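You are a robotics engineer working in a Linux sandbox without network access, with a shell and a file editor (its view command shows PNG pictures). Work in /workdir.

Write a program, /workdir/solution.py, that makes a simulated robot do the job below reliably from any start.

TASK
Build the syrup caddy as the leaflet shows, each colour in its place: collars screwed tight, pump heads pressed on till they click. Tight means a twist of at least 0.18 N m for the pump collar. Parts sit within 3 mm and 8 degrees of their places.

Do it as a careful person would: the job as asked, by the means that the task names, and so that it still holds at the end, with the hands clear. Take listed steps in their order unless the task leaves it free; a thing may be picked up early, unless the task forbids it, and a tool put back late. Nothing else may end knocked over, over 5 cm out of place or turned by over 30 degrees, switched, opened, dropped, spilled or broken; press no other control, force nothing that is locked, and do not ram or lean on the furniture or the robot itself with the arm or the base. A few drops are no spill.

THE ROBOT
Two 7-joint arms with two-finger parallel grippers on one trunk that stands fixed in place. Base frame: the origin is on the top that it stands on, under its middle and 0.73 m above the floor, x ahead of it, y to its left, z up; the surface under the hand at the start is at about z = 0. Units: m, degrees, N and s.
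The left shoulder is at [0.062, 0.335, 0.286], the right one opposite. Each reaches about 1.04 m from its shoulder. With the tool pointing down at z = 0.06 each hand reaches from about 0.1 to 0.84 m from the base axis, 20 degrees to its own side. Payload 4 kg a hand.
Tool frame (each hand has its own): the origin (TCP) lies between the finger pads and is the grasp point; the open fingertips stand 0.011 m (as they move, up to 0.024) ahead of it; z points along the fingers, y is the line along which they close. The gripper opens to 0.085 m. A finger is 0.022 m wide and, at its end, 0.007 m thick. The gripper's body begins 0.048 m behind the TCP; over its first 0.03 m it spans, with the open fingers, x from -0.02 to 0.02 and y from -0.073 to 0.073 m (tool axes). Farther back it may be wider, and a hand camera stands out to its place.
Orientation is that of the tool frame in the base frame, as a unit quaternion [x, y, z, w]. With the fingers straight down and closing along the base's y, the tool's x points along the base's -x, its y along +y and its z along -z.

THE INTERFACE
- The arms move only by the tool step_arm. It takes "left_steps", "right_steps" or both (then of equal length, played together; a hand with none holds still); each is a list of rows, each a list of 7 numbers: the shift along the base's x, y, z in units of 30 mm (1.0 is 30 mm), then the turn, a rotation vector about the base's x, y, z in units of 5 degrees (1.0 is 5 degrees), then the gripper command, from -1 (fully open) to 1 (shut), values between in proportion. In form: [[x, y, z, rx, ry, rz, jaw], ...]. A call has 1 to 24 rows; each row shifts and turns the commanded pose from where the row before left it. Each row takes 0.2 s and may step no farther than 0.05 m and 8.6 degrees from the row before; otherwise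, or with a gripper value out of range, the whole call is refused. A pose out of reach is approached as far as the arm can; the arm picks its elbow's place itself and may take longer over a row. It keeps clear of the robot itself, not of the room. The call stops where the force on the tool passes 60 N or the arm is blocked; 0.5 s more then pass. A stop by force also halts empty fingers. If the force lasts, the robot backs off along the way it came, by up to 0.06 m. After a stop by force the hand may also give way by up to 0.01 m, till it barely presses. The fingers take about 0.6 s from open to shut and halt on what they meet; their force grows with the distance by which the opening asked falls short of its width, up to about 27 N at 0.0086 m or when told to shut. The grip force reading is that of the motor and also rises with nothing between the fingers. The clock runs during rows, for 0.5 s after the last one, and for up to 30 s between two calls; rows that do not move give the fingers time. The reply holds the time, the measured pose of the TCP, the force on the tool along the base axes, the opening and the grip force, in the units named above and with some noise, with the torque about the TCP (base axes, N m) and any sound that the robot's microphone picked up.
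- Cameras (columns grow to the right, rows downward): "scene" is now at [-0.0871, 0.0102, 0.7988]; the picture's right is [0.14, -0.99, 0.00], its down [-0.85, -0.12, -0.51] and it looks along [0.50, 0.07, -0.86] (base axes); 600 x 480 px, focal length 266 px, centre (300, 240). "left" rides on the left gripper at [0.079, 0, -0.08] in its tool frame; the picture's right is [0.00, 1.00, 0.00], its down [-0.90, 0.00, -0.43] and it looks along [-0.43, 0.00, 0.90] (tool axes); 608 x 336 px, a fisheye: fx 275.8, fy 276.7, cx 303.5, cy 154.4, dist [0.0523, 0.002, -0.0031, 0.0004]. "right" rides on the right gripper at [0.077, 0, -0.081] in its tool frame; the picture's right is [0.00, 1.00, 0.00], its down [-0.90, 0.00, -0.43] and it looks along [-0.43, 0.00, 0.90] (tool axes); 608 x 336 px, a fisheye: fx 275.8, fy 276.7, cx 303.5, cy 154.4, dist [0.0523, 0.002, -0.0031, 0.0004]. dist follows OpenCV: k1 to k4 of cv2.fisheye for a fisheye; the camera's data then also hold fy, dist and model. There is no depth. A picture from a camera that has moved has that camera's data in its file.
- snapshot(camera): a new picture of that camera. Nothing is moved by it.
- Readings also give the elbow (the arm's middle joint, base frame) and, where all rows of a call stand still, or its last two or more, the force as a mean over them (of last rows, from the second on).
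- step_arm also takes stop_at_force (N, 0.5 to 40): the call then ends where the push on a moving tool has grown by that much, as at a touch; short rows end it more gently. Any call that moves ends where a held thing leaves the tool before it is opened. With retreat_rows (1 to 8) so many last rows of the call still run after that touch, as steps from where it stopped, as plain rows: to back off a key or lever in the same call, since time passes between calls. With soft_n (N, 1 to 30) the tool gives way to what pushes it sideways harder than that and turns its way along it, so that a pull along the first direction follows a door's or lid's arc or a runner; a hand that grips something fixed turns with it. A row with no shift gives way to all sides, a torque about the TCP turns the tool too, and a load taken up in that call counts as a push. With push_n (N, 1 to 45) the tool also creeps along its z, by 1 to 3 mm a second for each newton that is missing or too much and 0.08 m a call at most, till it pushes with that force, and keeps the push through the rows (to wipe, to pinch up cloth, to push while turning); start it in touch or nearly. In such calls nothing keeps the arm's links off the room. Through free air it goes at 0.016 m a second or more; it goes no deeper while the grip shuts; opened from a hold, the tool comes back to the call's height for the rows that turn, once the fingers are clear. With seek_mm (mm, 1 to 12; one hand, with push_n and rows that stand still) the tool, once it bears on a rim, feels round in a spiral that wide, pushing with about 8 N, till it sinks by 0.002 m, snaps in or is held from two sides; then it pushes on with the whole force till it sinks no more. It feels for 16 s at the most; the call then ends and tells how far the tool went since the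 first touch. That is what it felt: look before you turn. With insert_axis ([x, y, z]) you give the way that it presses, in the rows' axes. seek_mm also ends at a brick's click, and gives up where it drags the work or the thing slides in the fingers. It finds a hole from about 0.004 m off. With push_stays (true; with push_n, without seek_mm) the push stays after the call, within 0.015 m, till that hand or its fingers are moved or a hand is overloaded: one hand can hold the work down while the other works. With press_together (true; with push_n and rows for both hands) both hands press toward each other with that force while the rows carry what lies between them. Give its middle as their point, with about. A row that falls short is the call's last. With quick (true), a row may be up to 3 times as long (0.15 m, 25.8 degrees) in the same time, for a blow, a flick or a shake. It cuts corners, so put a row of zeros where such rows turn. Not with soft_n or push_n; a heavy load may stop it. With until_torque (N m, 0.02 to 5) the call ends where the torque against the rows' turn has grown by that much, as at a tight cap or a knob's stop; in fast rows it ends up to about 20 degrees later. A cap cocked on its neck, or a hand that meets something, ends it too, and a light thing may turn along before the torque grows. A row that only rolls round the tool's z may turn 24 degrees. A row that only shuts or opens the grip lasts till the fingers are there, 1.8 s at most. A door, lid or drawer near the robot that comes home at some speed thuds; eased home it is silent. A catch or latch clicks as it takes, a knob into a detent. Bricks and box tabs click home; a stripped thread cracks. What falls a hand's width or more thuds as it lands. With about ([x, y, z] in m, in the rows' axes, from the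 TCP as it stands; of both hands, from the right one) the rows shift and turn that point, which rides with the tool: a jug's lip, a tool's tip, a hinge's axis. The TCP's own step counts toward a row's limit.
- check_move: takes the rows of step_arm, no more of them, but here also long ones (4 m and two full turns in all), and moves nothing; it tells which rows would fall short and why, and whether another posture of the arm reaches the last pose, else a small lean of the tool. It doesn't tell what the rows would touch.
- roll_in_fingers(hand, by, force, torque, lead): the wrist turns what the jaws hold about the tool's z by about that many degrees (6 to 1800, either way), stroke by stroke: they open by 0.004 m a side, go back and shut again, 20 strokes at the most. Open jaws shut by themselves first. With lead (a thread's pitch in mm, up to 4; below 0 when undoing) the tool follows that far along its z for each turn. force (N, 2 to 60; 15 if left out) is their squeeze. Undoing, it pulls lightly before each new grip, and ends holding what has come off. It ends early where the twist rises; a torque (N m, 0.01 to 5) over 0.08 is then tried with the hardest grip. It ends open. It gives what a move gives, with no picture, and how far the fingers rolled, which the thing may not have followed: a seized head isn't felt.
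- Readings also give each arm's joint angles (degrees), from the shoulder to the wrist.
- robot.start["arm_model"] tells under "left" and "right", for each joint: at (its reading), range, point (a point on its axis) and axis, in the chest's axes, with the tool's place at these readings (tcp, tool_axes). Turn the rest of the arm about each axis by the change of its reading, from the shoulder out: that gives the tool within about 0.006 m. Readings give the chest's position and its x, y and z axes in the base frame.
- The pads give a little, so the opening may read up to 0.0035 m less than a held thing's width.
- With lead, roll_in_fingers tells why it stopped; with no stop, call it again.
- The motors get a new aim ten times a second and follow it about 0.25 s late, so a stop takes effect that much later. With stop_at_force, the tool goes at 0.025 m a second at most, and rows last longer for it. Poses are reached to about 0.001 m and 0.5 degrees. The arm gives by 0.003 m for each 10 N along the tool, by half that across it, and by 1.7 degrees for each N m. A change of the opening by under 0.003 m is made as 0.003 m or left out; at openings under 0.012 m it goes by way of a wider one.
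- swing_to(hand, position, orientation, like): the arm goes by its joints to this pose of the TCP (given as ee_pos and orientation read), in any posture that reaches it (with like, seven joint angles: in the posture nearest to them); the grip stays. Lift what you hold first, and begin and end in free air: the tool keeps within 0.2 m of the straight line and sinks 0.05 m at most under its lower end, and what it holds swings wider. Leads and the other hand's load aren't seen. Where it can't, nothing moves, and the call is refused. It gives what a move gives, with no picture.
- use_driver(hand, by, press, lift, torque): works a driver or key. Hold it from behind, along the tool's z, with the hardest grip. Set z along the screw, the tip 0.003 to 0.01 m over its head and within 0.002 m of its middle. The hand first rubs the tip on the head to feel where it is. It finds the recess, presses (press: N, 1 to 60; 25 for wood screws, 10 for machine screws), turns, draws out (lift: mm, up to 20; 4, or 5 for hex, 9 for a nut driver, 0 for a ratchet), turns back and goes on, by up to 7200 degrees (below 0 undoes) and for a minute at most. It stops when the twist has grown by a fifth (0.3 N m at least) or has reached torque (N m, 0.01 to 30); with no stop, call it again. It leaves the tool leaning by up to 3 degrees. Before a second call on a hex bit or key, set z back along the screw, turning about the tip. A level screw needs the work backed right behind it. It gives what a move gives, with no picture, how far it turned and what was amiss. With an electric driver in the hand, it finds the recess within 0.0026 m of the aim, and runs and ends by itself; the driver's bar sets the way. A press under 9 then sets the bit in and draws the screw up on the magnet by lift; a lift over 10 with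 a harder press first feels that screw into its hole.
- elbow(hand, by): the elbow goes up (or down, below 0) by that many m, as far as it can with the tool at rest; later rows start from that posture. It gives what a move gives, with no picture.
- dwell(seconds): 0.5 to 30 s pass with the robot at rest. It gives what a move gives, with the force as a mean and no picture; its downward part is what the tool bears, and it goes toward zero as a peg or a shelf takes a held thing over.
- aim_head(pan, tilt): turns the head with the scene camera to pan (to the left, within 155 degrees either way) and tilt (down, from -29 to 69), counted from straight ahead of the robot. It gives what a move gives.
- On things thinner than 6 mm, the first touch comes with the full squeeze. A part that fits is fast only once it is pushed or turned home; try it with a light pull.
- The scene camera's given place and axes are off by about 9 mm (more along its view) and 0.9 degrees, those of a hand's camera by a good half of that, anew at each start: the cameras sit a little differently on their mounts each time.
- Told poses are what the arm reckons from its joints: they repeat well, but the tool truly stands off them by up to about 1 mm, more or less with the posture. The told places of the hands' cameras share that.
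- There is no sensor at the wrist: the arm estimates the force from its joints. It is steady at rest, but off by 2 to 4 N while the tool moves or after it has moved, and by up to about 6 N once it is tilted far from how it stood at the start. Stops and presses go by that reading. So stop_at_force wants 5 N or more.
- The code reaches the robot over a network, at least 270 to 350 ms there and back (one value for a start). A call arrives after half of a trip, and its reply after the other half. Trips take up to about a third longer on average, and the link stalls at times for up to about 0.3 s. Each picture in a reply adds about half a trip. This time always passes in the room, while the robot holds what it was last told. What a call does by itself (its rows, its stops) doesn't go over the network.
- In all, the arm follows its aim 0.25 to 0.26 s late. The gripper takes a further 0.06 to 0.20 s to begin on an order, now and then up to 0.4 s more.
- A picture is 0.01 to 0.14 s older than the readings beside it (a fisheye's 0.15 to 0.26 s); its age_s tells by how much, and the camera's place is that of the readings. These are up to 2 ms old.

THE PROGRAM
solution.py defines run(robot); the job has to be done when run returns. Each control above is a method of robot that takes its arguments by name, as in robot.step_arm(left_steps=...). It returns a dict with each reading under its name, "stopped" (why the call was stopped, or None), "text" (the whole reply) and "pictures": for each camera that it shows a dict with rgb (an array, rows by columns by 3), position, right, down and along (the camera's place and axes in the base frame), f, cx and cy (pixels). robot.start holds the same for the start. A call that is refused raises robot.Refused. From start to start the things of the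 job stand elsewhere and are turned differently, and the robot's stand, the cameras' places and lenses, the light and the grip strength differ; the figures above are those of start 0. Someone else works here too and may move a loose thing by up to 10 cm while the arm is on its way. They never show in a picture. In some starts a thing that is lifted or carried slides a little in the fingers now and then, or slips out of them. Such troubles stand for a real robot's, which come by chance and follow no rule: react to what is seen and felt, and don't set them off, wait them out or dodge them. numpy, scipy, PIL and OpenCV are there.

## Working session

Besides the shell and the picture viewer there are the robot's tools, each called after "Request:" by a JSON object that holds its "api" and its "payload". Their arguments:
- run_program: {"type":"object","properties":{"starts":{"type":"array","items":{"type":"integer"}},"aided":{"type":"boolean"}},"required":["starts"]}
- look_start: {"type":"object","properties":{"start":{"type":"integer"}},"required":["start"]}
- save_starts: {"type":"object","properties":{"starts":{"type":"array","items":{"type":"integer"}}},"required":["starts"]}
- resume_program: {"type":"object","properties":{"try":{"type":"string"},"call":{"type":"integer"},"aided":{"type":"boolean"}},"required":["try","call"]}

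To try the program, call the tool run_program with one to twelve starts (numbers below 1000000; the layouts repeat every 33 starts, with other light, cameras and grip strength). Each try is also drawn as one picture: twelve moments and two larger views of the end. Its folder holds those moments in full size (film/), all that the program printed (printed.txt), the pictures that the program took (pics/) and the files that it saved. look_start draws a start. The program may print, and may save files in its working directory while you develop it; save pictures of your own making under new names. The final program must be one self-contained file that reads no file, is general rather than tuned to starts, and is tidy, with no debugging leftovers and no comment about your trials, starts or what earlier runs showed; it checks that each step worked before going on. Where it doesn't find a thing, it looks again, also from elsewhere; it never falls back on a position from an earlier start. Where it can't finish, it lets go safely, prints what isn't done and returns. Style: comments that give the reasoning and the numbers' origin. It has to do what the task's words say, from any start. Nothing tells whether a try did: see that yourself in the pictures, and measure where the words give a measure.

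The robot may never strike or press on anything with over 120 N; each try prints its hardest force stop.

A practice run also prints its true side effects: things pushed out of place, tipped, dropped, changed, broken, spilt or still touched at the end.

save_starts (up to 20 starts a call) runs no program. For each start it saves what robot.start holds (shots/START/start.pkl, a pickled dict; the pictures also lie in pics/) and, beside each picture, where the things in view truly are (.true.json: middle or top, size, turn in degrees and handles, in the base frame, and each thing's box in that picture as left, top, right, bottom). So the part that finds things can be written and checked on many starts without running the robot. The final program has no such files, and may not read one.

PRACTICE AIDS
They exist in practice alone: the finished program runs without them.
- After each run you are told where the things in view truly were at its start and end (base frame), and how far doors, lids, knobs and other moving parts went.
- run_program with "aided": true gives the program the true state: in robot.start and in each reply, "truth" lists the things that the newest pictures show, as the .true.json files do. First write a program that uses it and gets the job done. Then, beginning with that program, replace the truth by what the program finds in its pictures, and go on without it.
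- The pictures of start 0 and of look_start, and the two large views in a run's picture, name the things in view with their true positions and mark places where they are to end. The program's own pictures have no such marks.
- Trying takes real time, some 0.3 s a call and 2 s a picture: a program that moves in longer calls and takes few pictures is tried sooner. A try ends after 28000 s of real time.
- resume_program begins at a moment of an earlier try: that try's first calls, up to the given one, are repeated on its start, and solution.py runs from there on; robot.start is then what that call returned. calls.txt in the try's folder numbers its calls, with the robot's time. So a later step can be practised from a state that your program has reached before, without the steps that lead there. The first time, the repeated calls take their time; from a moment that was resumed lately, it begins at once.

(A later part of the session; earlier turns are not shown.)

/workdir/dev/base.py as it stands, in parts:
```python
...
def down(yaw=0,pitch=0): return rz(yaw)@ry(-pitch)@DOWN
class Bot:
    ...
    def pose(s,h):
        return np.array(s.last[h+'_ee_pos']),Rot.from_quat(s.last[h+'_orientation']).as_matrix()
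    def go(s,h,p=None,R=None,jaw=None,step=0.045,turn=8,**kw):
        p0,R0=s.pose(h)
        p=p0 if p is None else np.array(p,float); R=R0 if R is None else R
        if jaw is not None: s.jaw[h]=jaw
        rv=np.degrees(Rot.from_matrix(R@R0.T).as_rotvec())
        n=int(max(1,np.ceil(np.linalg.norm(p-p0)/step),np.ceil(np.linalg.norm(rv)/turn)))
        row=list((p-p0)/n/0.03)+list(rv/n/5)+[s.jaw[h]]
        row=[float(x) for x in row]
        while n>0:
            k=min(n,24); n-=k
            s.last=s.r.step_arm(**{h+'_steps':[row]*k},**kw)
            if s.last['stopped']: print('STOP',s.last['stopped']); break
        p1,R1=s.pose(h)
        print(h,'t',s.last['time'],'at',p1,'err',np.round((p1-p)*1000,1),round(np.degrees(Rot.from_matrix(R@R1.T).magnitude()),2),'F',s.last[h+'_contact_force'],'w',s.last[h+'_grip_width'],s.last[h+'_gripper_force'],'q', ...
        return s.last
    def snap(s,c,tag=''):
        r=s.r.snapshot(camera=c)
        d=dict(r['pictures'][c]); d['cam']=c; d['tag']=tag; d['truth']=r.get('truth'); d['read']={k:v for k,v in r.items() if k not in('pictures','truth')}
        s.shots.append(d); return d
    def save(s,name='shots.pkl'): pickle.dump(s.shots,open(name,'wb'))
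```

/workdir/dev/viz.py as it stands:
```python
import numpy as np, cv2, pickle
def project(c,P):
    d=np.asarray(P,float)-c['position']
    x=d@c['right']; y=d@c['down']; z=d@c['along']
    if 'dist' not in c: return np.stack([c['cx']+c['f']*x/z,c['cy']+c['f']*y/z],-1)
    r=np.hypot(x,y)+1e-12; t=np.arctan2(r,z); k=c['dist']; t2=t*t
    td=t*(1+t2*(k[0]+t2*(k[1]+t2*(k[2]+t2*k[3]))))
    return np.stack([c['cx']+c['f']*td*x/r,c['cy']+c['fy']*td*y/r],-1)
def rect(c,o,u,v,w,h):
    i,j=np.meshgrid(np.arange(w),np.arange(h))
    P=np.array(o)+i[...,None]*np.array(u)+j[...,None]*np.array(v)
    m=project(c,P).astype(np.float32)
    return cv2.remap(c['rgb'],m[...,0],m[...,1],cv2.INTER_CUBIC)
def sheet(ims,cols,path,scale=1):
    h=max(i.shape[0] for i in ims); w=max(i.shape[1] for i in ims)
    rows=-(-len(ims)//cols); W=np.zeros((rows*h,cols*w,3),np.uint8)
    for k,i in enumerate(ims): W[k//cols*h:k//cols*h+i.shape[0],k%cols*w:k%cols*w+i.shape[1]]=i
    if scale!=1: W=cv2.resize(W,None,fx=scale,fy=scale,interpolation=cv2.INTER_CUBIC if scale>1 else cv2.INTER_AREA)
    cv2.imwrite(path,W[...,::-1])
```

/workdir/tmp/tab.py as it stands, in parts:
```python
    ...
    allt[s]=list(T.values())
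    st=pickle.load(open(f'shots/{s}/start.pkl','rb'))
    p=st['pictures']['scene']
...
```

View /workdir/tmp/a.png

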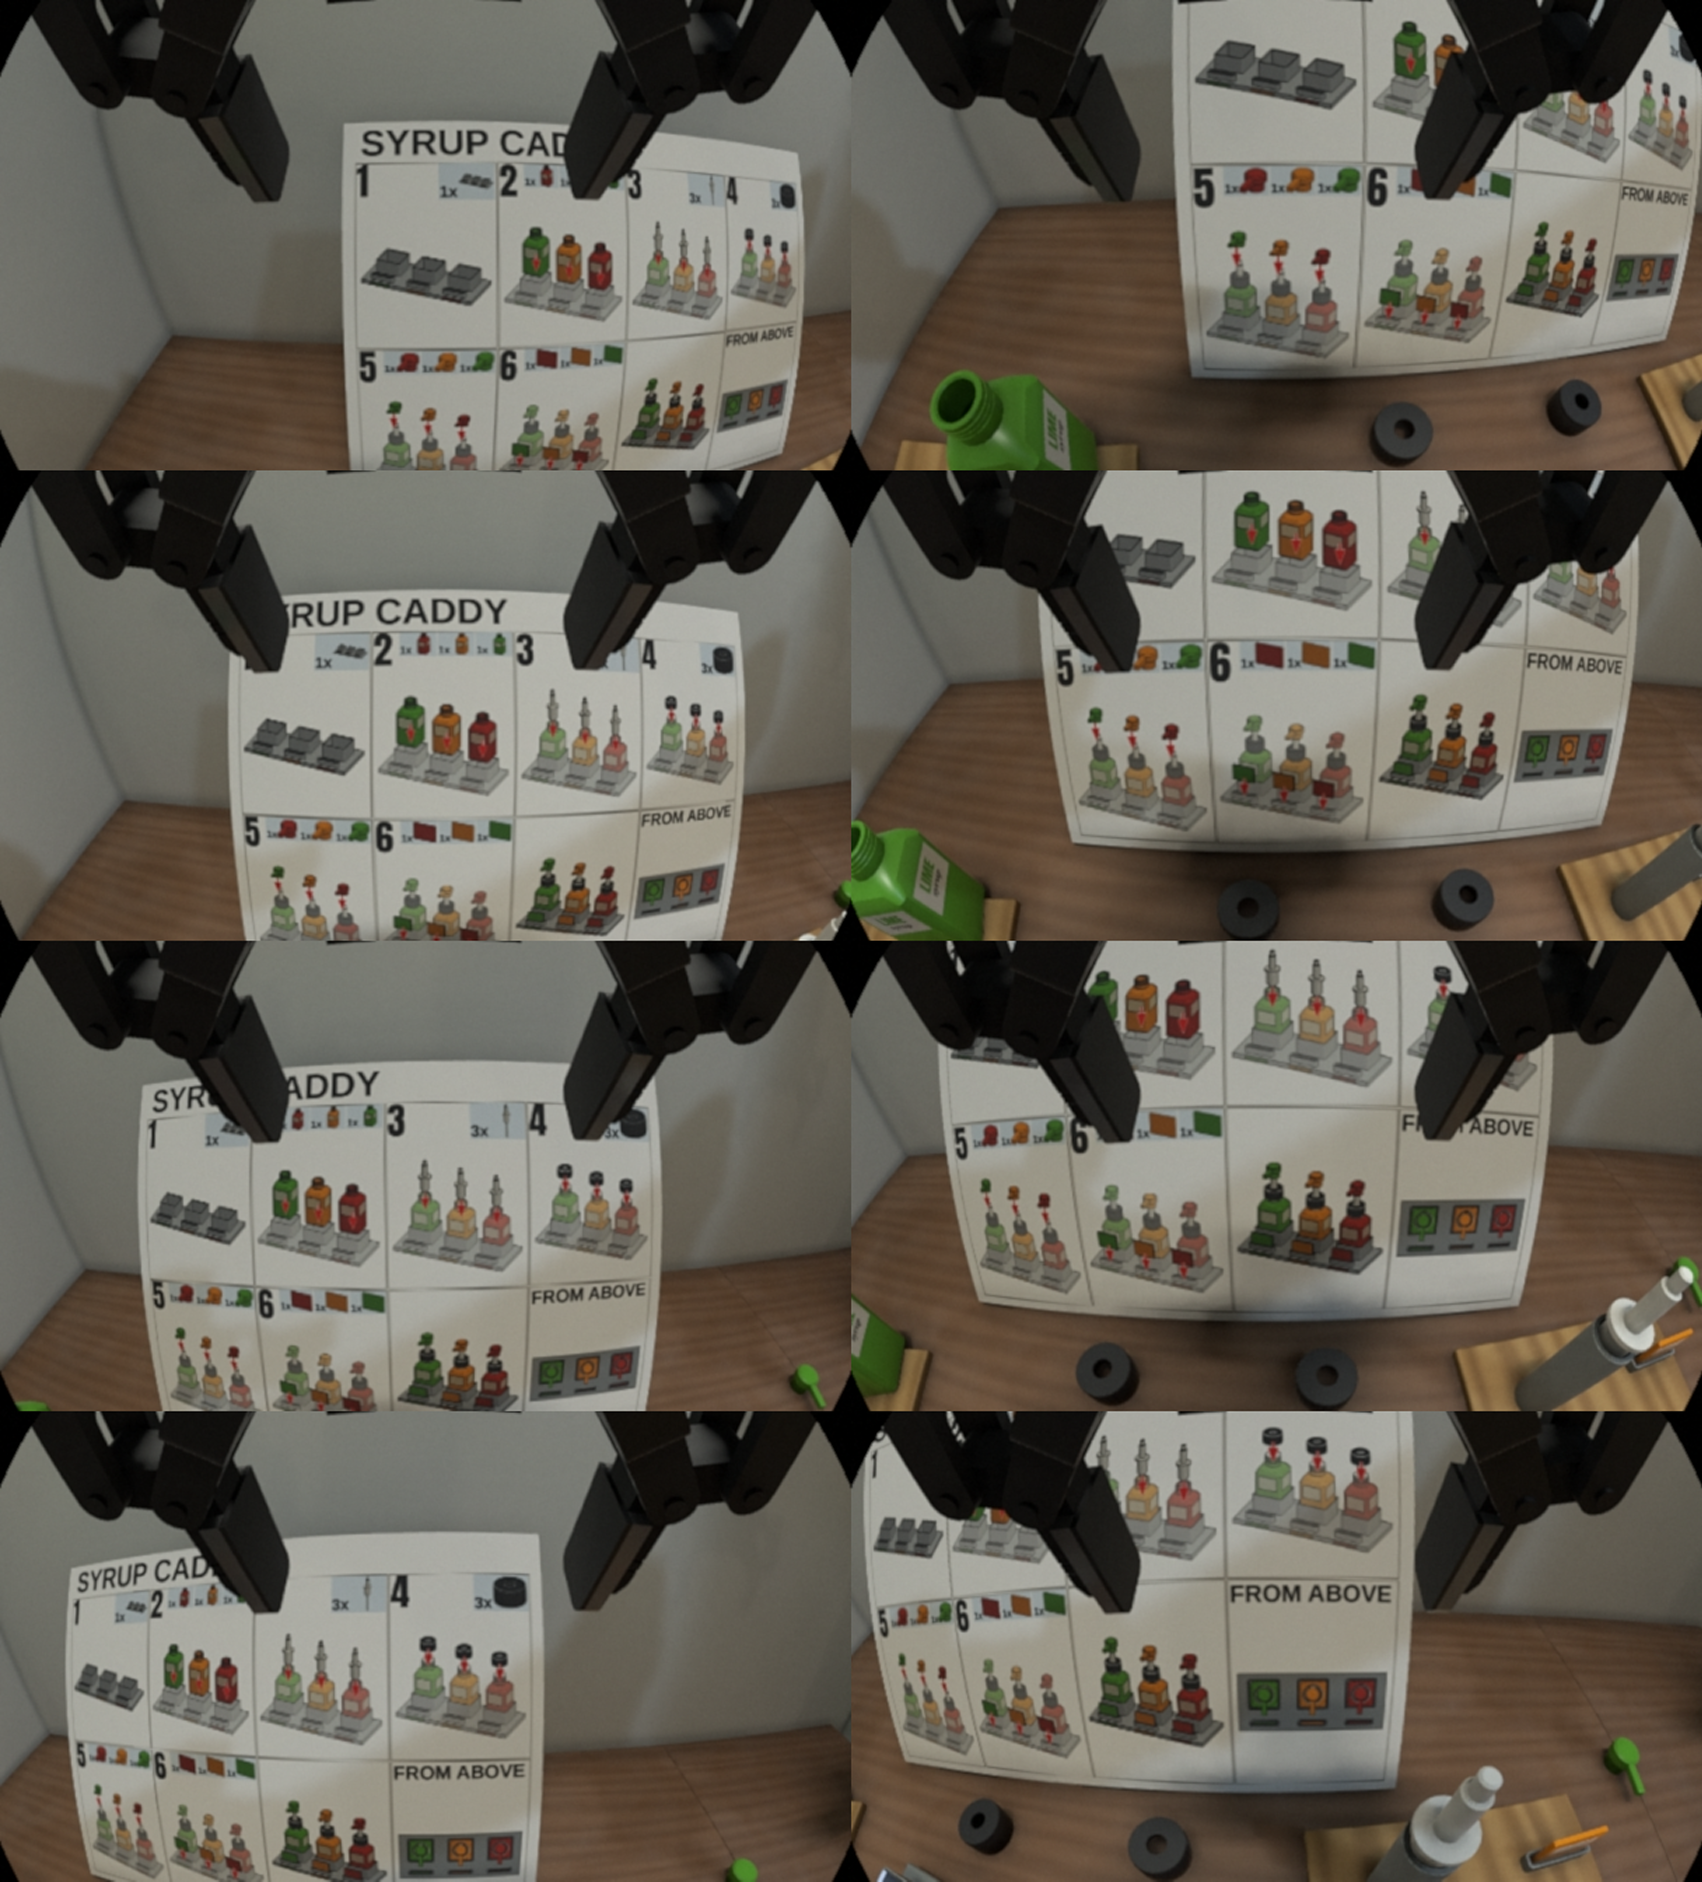

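View /workdir/tmp/b.png

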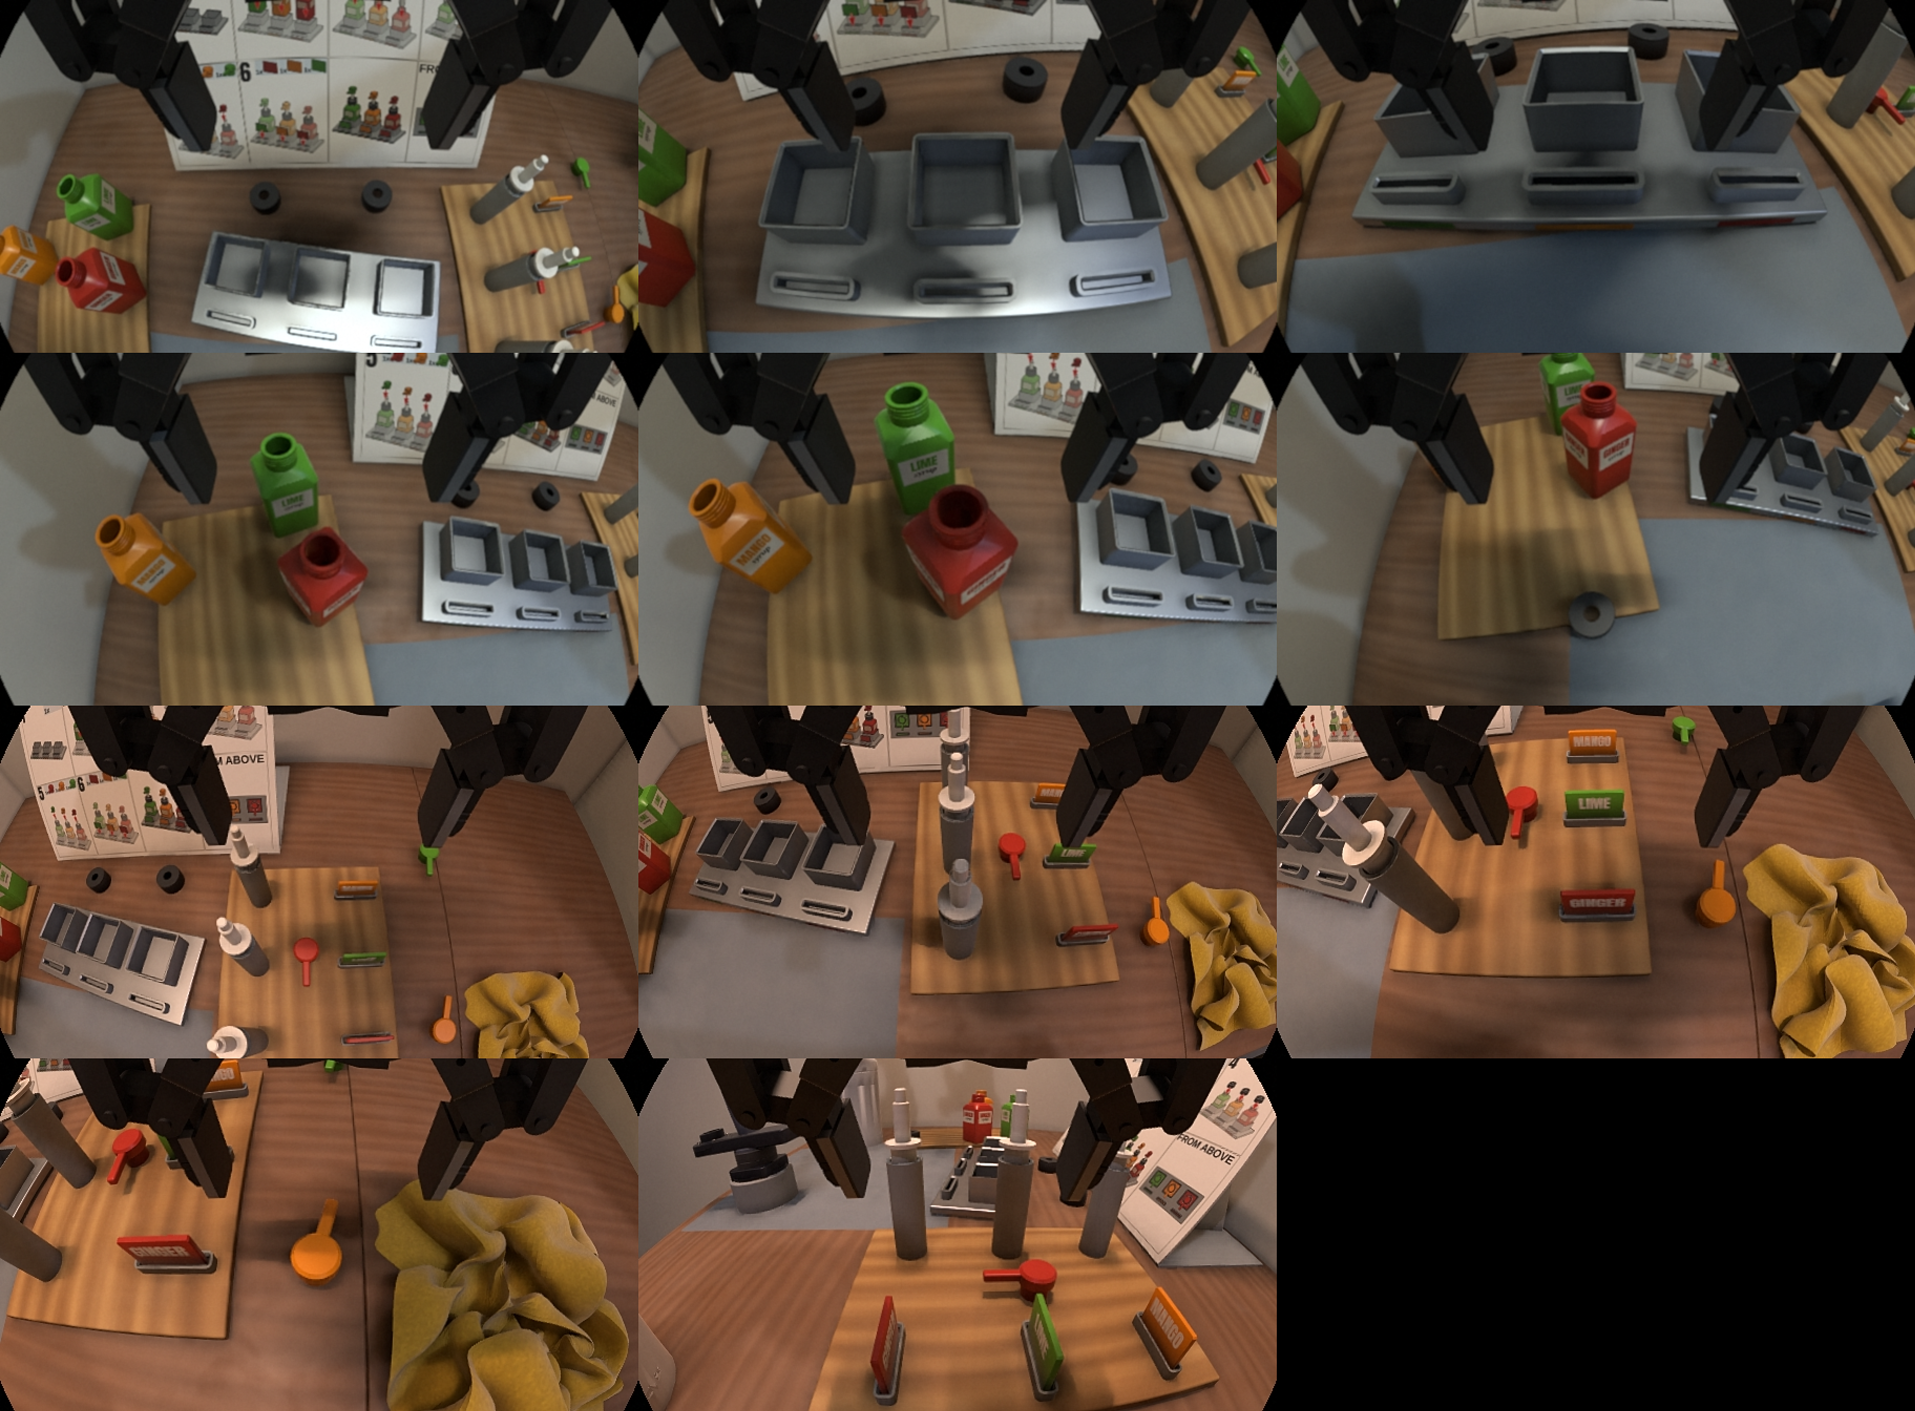

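```bash
cd /workdir; python3 - <<'E'
import sys; sys.path.insert(0,'/workdir/dev')
from viz import *
S=pickle.load(open('/workdir/runs/004_start0/shots.pkl','rb'))
def crop(k,x,y,w,h,W=500,H=420):
    im=S[k]['rgb'][::-1,::-1][y:y+h,x:x+w]
    s=min(W/w,H/h)
    im=cv2.resize(im,None,fx=s,fy=s,interpolation=cv2.INTER_CUBIC)
    return np.clip(im*1.4,0,255).astype(np.uint8)
sheet([crop(3,250,0,130,110),crop(5,265,0,130,110),crop(7,270,0,130,110),crop(1,240,120,130,140),crop(3,250,120,130,140),crop(5,265,140,130,110),crop(7,265,140,130,110),crop(14,200,20,200,260),crop(18,200,10,220,190)],3,'/workdir/tmp/a.png')
E
```

```text
(no output)
```

View /workdir/tmp/a.png

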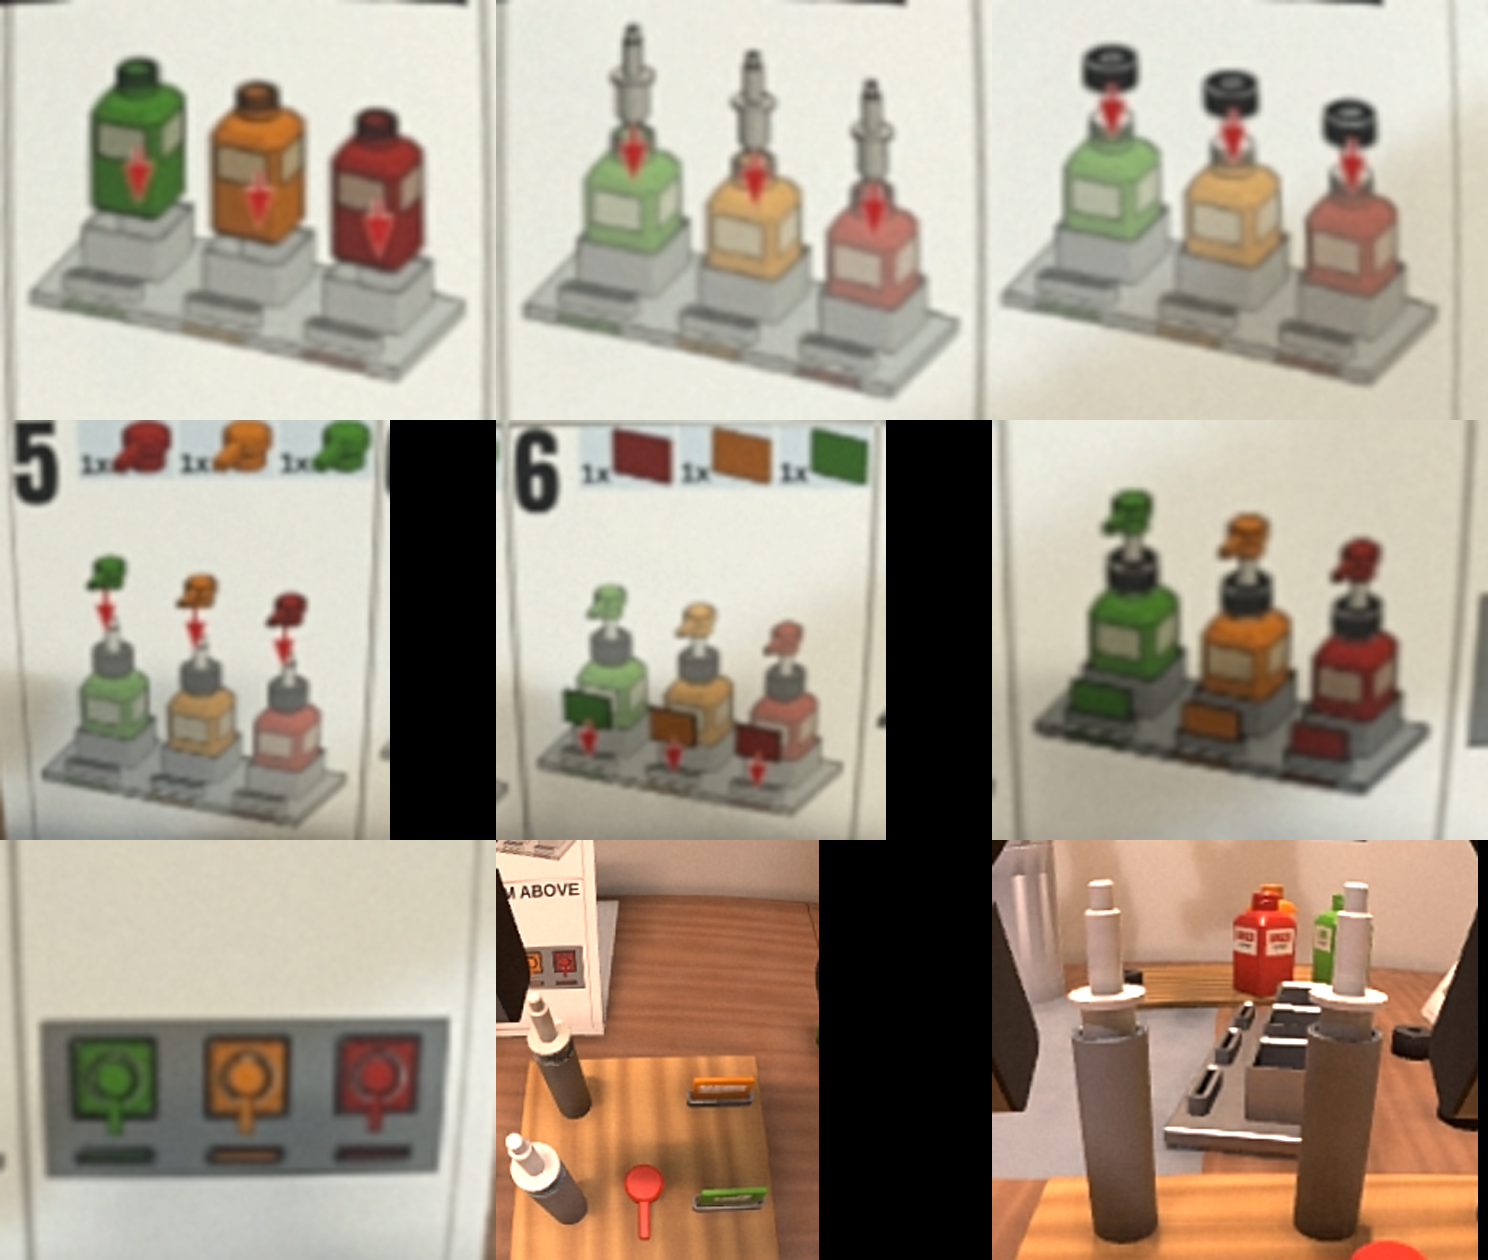

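```bash
cd /workdir; python3 - <<'E'
import sys; sys.path.insert(0,'/workdir/dev')
from viz import *
ims=[]
for s in range(12,33):
    st=pickle.load(open(f'shots/{s}/start.pkl','rb'))
    im=cv2.resize(st['pictures']['scene']['rgb'],(400,320),interpolation=cv2.INTER_AREA)
    cv2.putText(im,str(s),(5,20),0,0.7,(255,255,0),2); ims.append(im)
sheet(ims[:20],5,'tmp/a.png')
ims=[]
for s in range(0,33):
    st=pickle.load(open(f'shots/{s}/start.pkl','rb'))
    im=cv2.resize(st['pictures']['left']['rgb'][::-1,::-1],(380,210),interpolation=cv2.INTER_AREA)
    cv2.putText(im,str(s),(5,20),0,0.7,(255,255,0),2); ims.append(im)
sheet(ims,5,'tmp/b.png')
E
```

```text
(no output)
```

View /workdir/tmp/a.png

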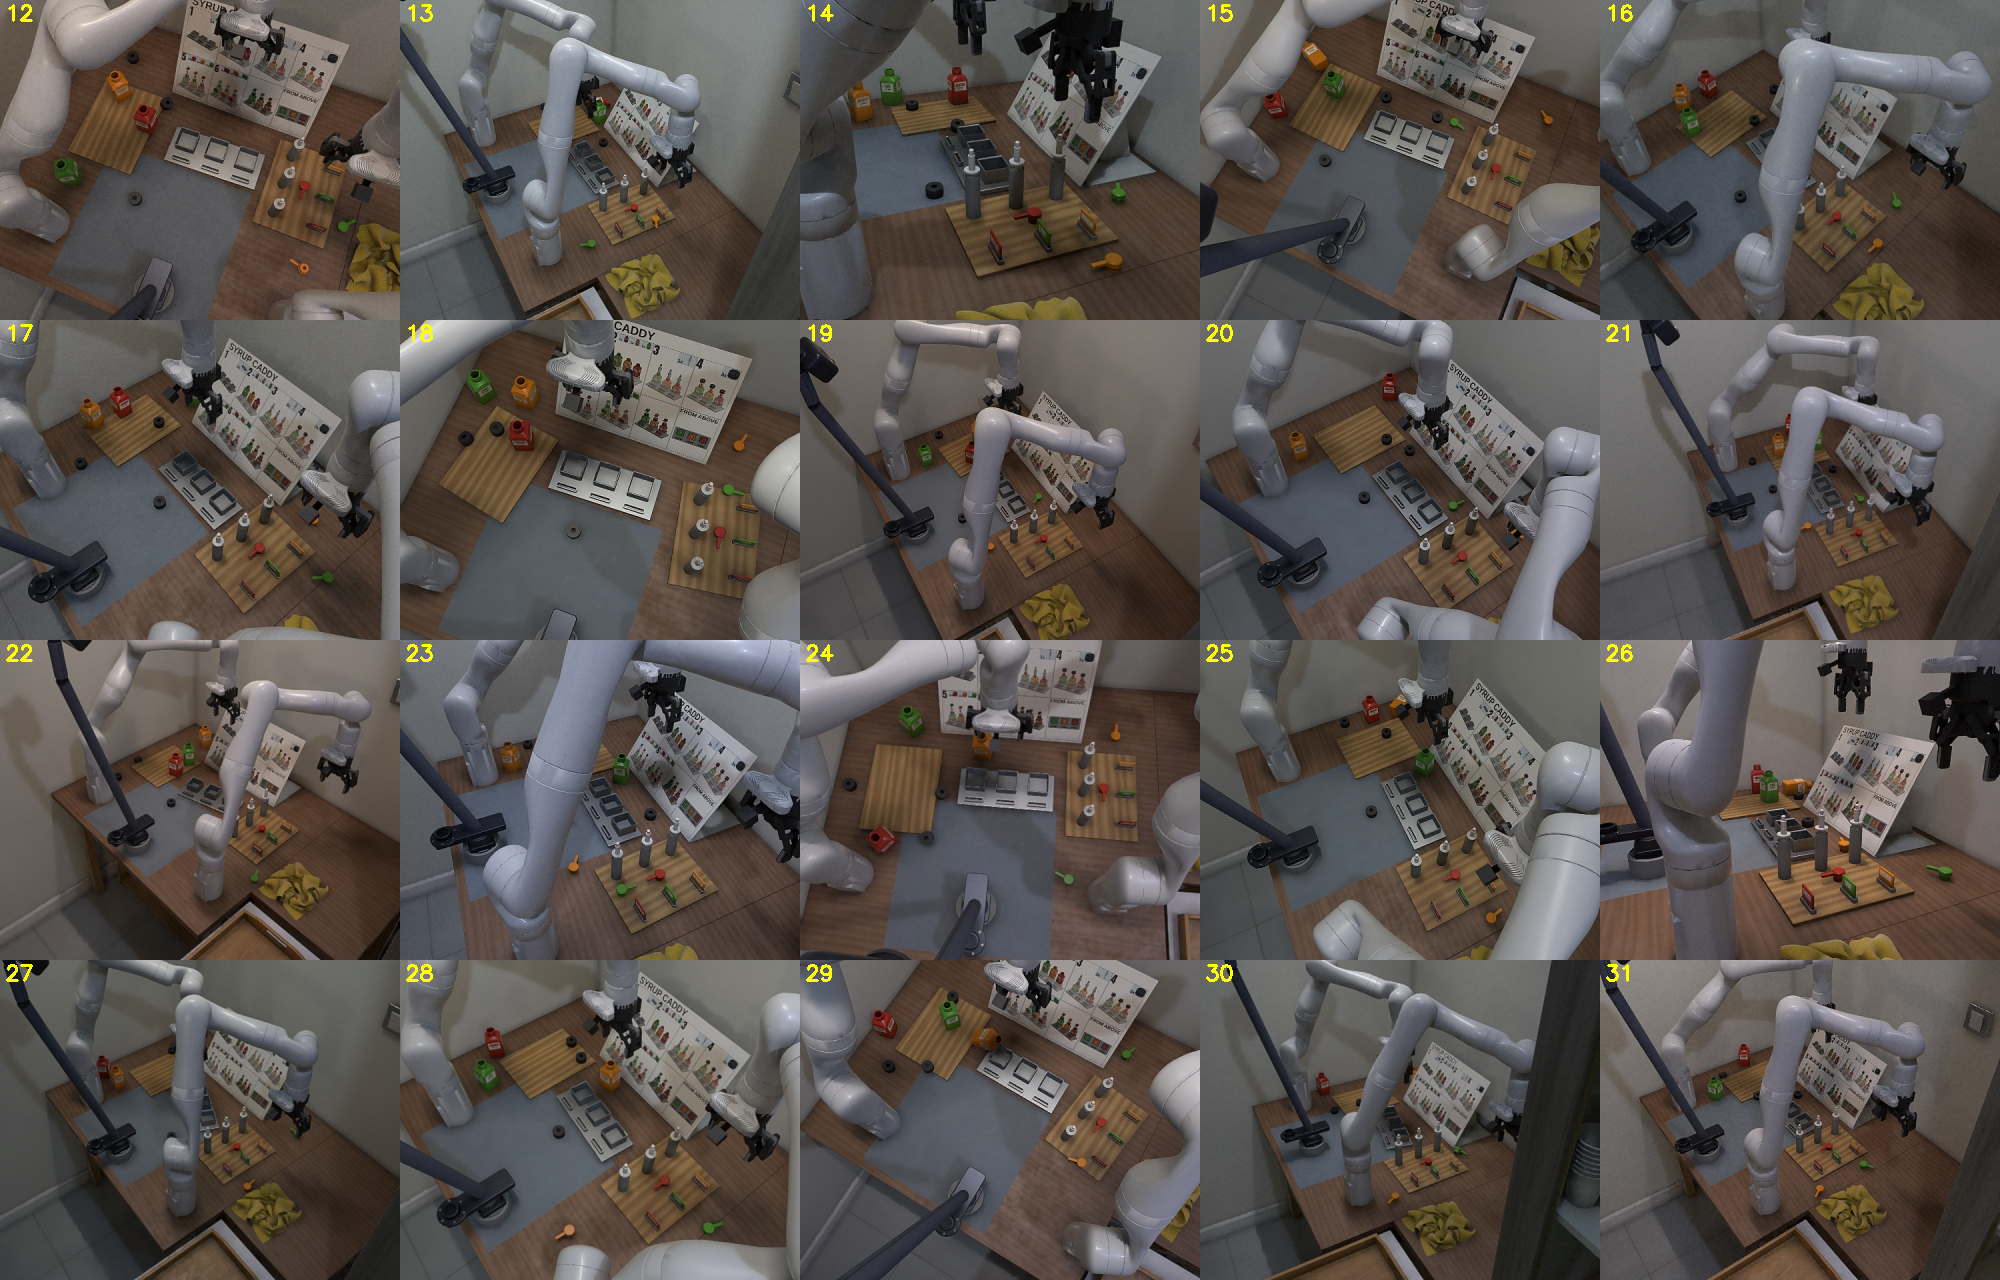

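View /workdir/tmp/b.png

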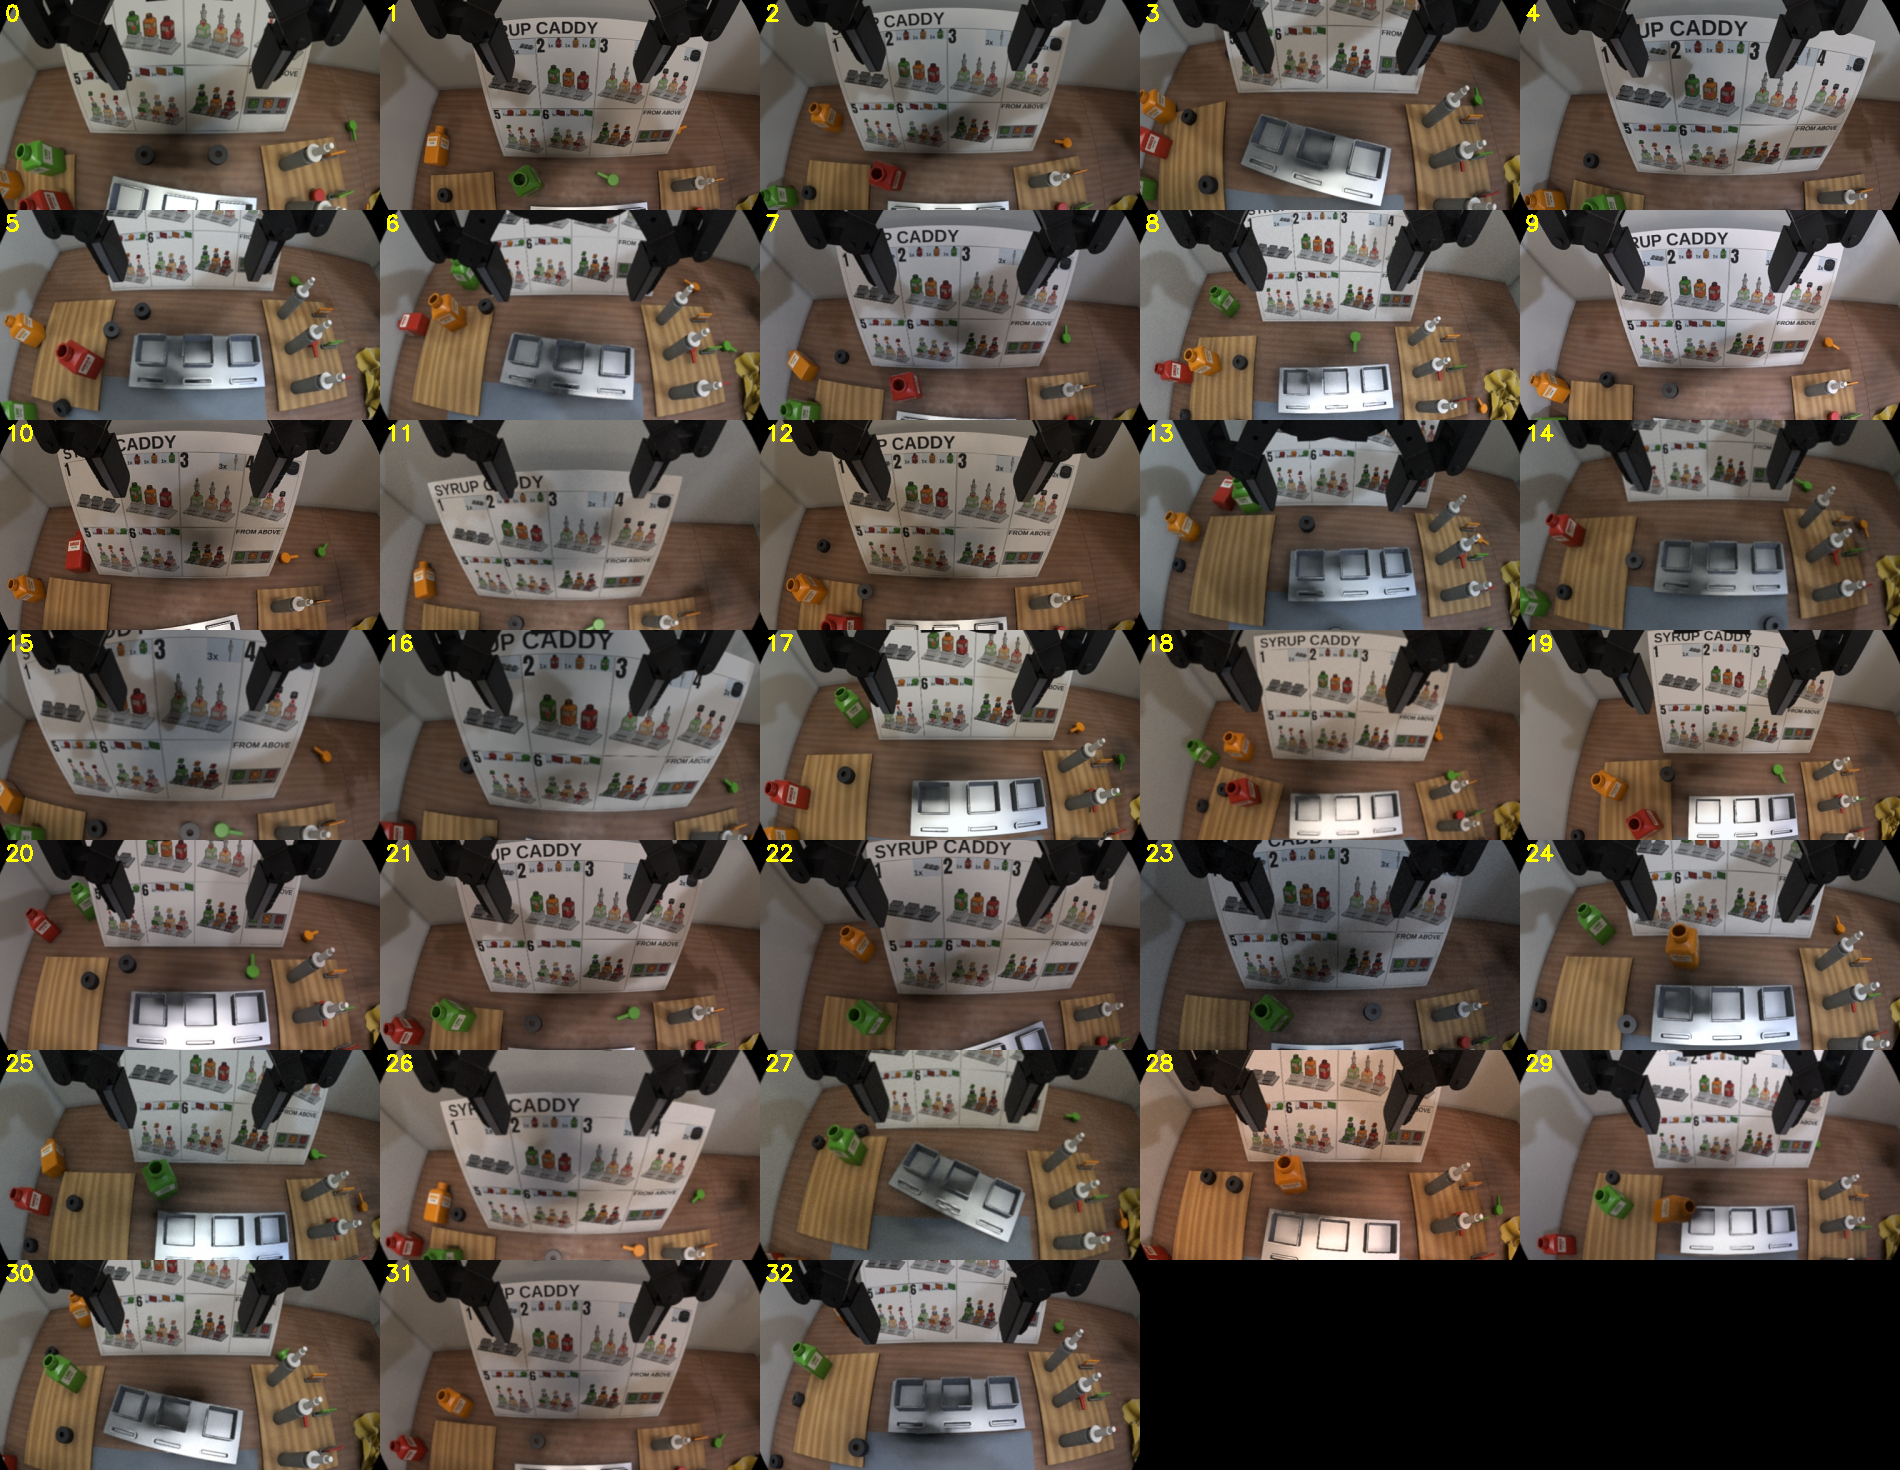

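```bash
cd /workdir; cat > dev/kin.py <<'E'
def skew(v):
    return np.array([[0,-v[2],v[1]],[v[2],0,-v[0]],[-v[1],v[0],0.]])
def frame(R=np.eye(3),p=(0,0,0)):
    T=np.eye(4); T[:3,:3]=R; T[:3,3]=p; return T
class Chain:
    def __init__(s,start,h):
        m=start['arm_model'][h]; C=np.array(start['chest axes']).T; c=np.array(start['chest position'])
        s.at=np.radians(m['at']); s.lo,s.hi=np.radians(m['range']).T
        s.pt=np.array(m['point'])@C.T+c; a=np.array(m['axis'])@C.T; s.ax=a/np.linalg.norm(a,axis=1)[:,None]
        s.T0=frame(Rot.from_matrix(C@np.array(m['tool_axes']).T).as_matrix(),C@m['tcp']+c)
        s.K=[skew(a) for a in s.ax]
    def fk(s,q):
        q=np.atleast_2d(q); n=len(q); R=np.tile(np.eye(3),(n,1,1)); t=np.zeros((n,3)); P=np.zeros((n,7,3)); A=np.zeros((n,7,3))
        for i in range(7):
            P[:,i]=R@s.pt[i]+t; A[:,i]=R@s.ax[i]
            d=(q[:,i]-s.at[i])[:,None,None]
            R=R@(np.eye(3)+np.sin(d)*s.K[i]+(1-np.cos(d))*(s.K[i]@s.K[i]))
            t=P[:,i]-R@s.pt[i]
        T=np.tile(np.eye(4),(n,1,1)); T[:,:3,:3]=R@s.T0[:3,:3]; T[:,:3,3]=R@s.T0[:3,3]+t
        return T,P,A
    def ik(s,T,q,iters=40,margin=np.radians(3),pull=0.2):
        T=np.broadcast_to(T,(len(q),4,4)); q=q.copy()
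        for it in range(iters):
            F,P,A=s.fk(q)
            e=np.c_[T[:,:3,3]-F[:,:3,3],0.3*Rot.from_matrix(T[:,:3,:3]@F[:,:3,:3].transpose(0,2,1)).as_rotvec()]
            J=np.concatenate([np.cross(A,F[:,None,:3,3]-P),0.3*A],2).transpose(0,2,1)
            Ji=J.transpose(0,2,1)@np.linalg.inv(J@J.transpose(0,2,1)+1e-4*np.eye(6))
            g=np.zeros_like(q)
            if it<iters-6: g[:,2]=-pull*q[:,2]
            dq=g+(Ji@(e-(J@g[...,None])[...,0])[...,None])[...,0]
            dq*=np.minimum(1,0.5/np.abs(dq).max(1,keepdims=True).clip(1e-9))
            q=q+dq; q[:,6]=(q[:,6]+np.pi)%(2*np.pi)-np.pi; q[:,4]=(q[:,4]+np.pi)%(2*np.pi)-np.pi
            q[:,3]=q[:,3].clip(.1,2.7)
        ok=(np.linalg.norm(e,axis=1)<1e-3)&(q>s.lo+margin).all(1)&(q<s.hi-margin).all(1)
        return q,ok
def seed(ch,h,p):
    az=np.arctan2(p[1]-ch.pt[0][1],p[0]-ch.pt[0][0])
    return np.array([[az*ch.ax[0][2],0.4,0,1.7,0,1.0,0]])
def swing(b,h,p,R):
    ch=b.ch[h]; q,ok=ch.ik(frame(R,p),seed(ch,h,p)); t0=b.last['time']; w=time.time()
    q0=np.array(b.last[h+'_joint angles'])
    try:
        b.last=b.r.swing_to(hand=h,position=[float(x) for x in p],orientation=[float(x) for x in Rot.from_matrix(R).as_quat()],like=[float(x) for x in np.degrees(q[0])])
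    except b.r.Refused as e:
        print('REFUSED',e,ok,np.degrees(q).round()); return
    p1,R1=b.pose(h); q1=np.array(b.last[h+'_joint angles'])
    print('swing',h,ok,'dt',round(b.last['time']-t0,1),'real',round(time.time()-w,1),'maxdq',abs(q1-q0).max().round(),np.degrees(q[0]).round(),q1.round(),'err',((p1-p)*1000).round(1),round(np.degrees(Rot.from_matrix(R@R1.T).magnitude()),2),'fkerr',((ch.fk(np.radians(q1))[0][0,:3,3]-p1)*1000).round(1),b.last['stopped'])
def lookpose(target,dist,yaw,pitch):
    R=down(yaw,pitch); cam=np.array(target)-dist*(R@[-0.31,0,0.95]); return cam-R@[0.079,0,-0.08],R
E
cat > dev/ex2.py <<'E'
def run(robot):
    b=Bot(robot); b.ch={h:Chain(robot.start,h) for h in('left','right')}
    print(robot.start['left_joint angles'],robot.start['right_joint angles'])
    c=[0.337,0.064,0.02]
    swing(b,'left',[0.36,0.06,0.26],down(0,0)); print(b.last['text']); b.snap('left','cal')
    for yaw in (45,90,135,180,-135,-90):
        swing(b,'left',[0.36,0.06,0.26],down(yaw,0)); b.snap('left','cal')
    for yaw,pit,d in ((-90,15,.3),(0,20,.3),(0,-20,.3),(90,15,.3),(60,0,.24),(0,-15,.2)):
        swing(b,'left',*lookpose(c,d,yaw,pit)); b.snap('left','cal')
    swing(b,'left',[0.36,0.06,0.26],down(0,0))
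    r=robot.check_move(left_steps=[[-6,8,-5,0,0,0,-1]]); print(r['text'],list(r))
    r=robot.check_move(left_steps=[[0,0,-1,0,0,0,-1]]); print(r['text'],list(r))
    # bottle close-ups
    for yaw,pit in ((20,10),(90,10),(-90,0),(180,0)):
        swing(b,'left',[0.333,0.299,0.24],down(yaw,0))
        swing(b,'left',*lookpose([0.333,0.299,0.09],.2,yaw,pit)); b.snap('left','bottle')
        swing(b,'left',[0.333,0.299,0.24],down(yaw,0))
    swing(b,'left',[0.36,0.3,0.35],down(90,0))
    swing(b,'right',[0.36,-0.25,0.3],down(-60,0))
    swing(b,'right',[0.36,0.02,0.26],down(-10,0)); b.snap('right','cal')
    for yaw in (-45,-90,-135,180,135,90):
        swing(b,'right',[0.36,0.02,0.26],down(yaw,0)); b.snap('right','cal')
    for yaw,pit,d in ((90,15,.3),(0,20,.3),(0,-20,.3),(-90,0,.3)):
        swing(b,'right',*lookpose(c,d,yaw,pit)); b.snap('right','cal')
    # look at the other hand
    swing(b,'right',[0.36,-0.15,0.3],down(90,30))
    swing(b,'left',[0.36,0.15,0.25],down(0,0))
    swing(b,'right',[0.33,-0.02,0.36],down(90,55)); b.snap('right','hand')
    swing(b,'left',[0.36,0.15,0.25],down(90,0)); b.snap('right','hand')
    b.go('left',jaw=0.3); b.go('left'); b.snap('right','hand'); b.snap('left','jaw')
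    swing(b,'left',[0.36,0.15,0.25],down(-90,0)); b.snap('right','hand')
    b.save()
E
cat dev/base.py dev/kin.py dev/ex2.py > solution.py
```

```text
(no output)
```

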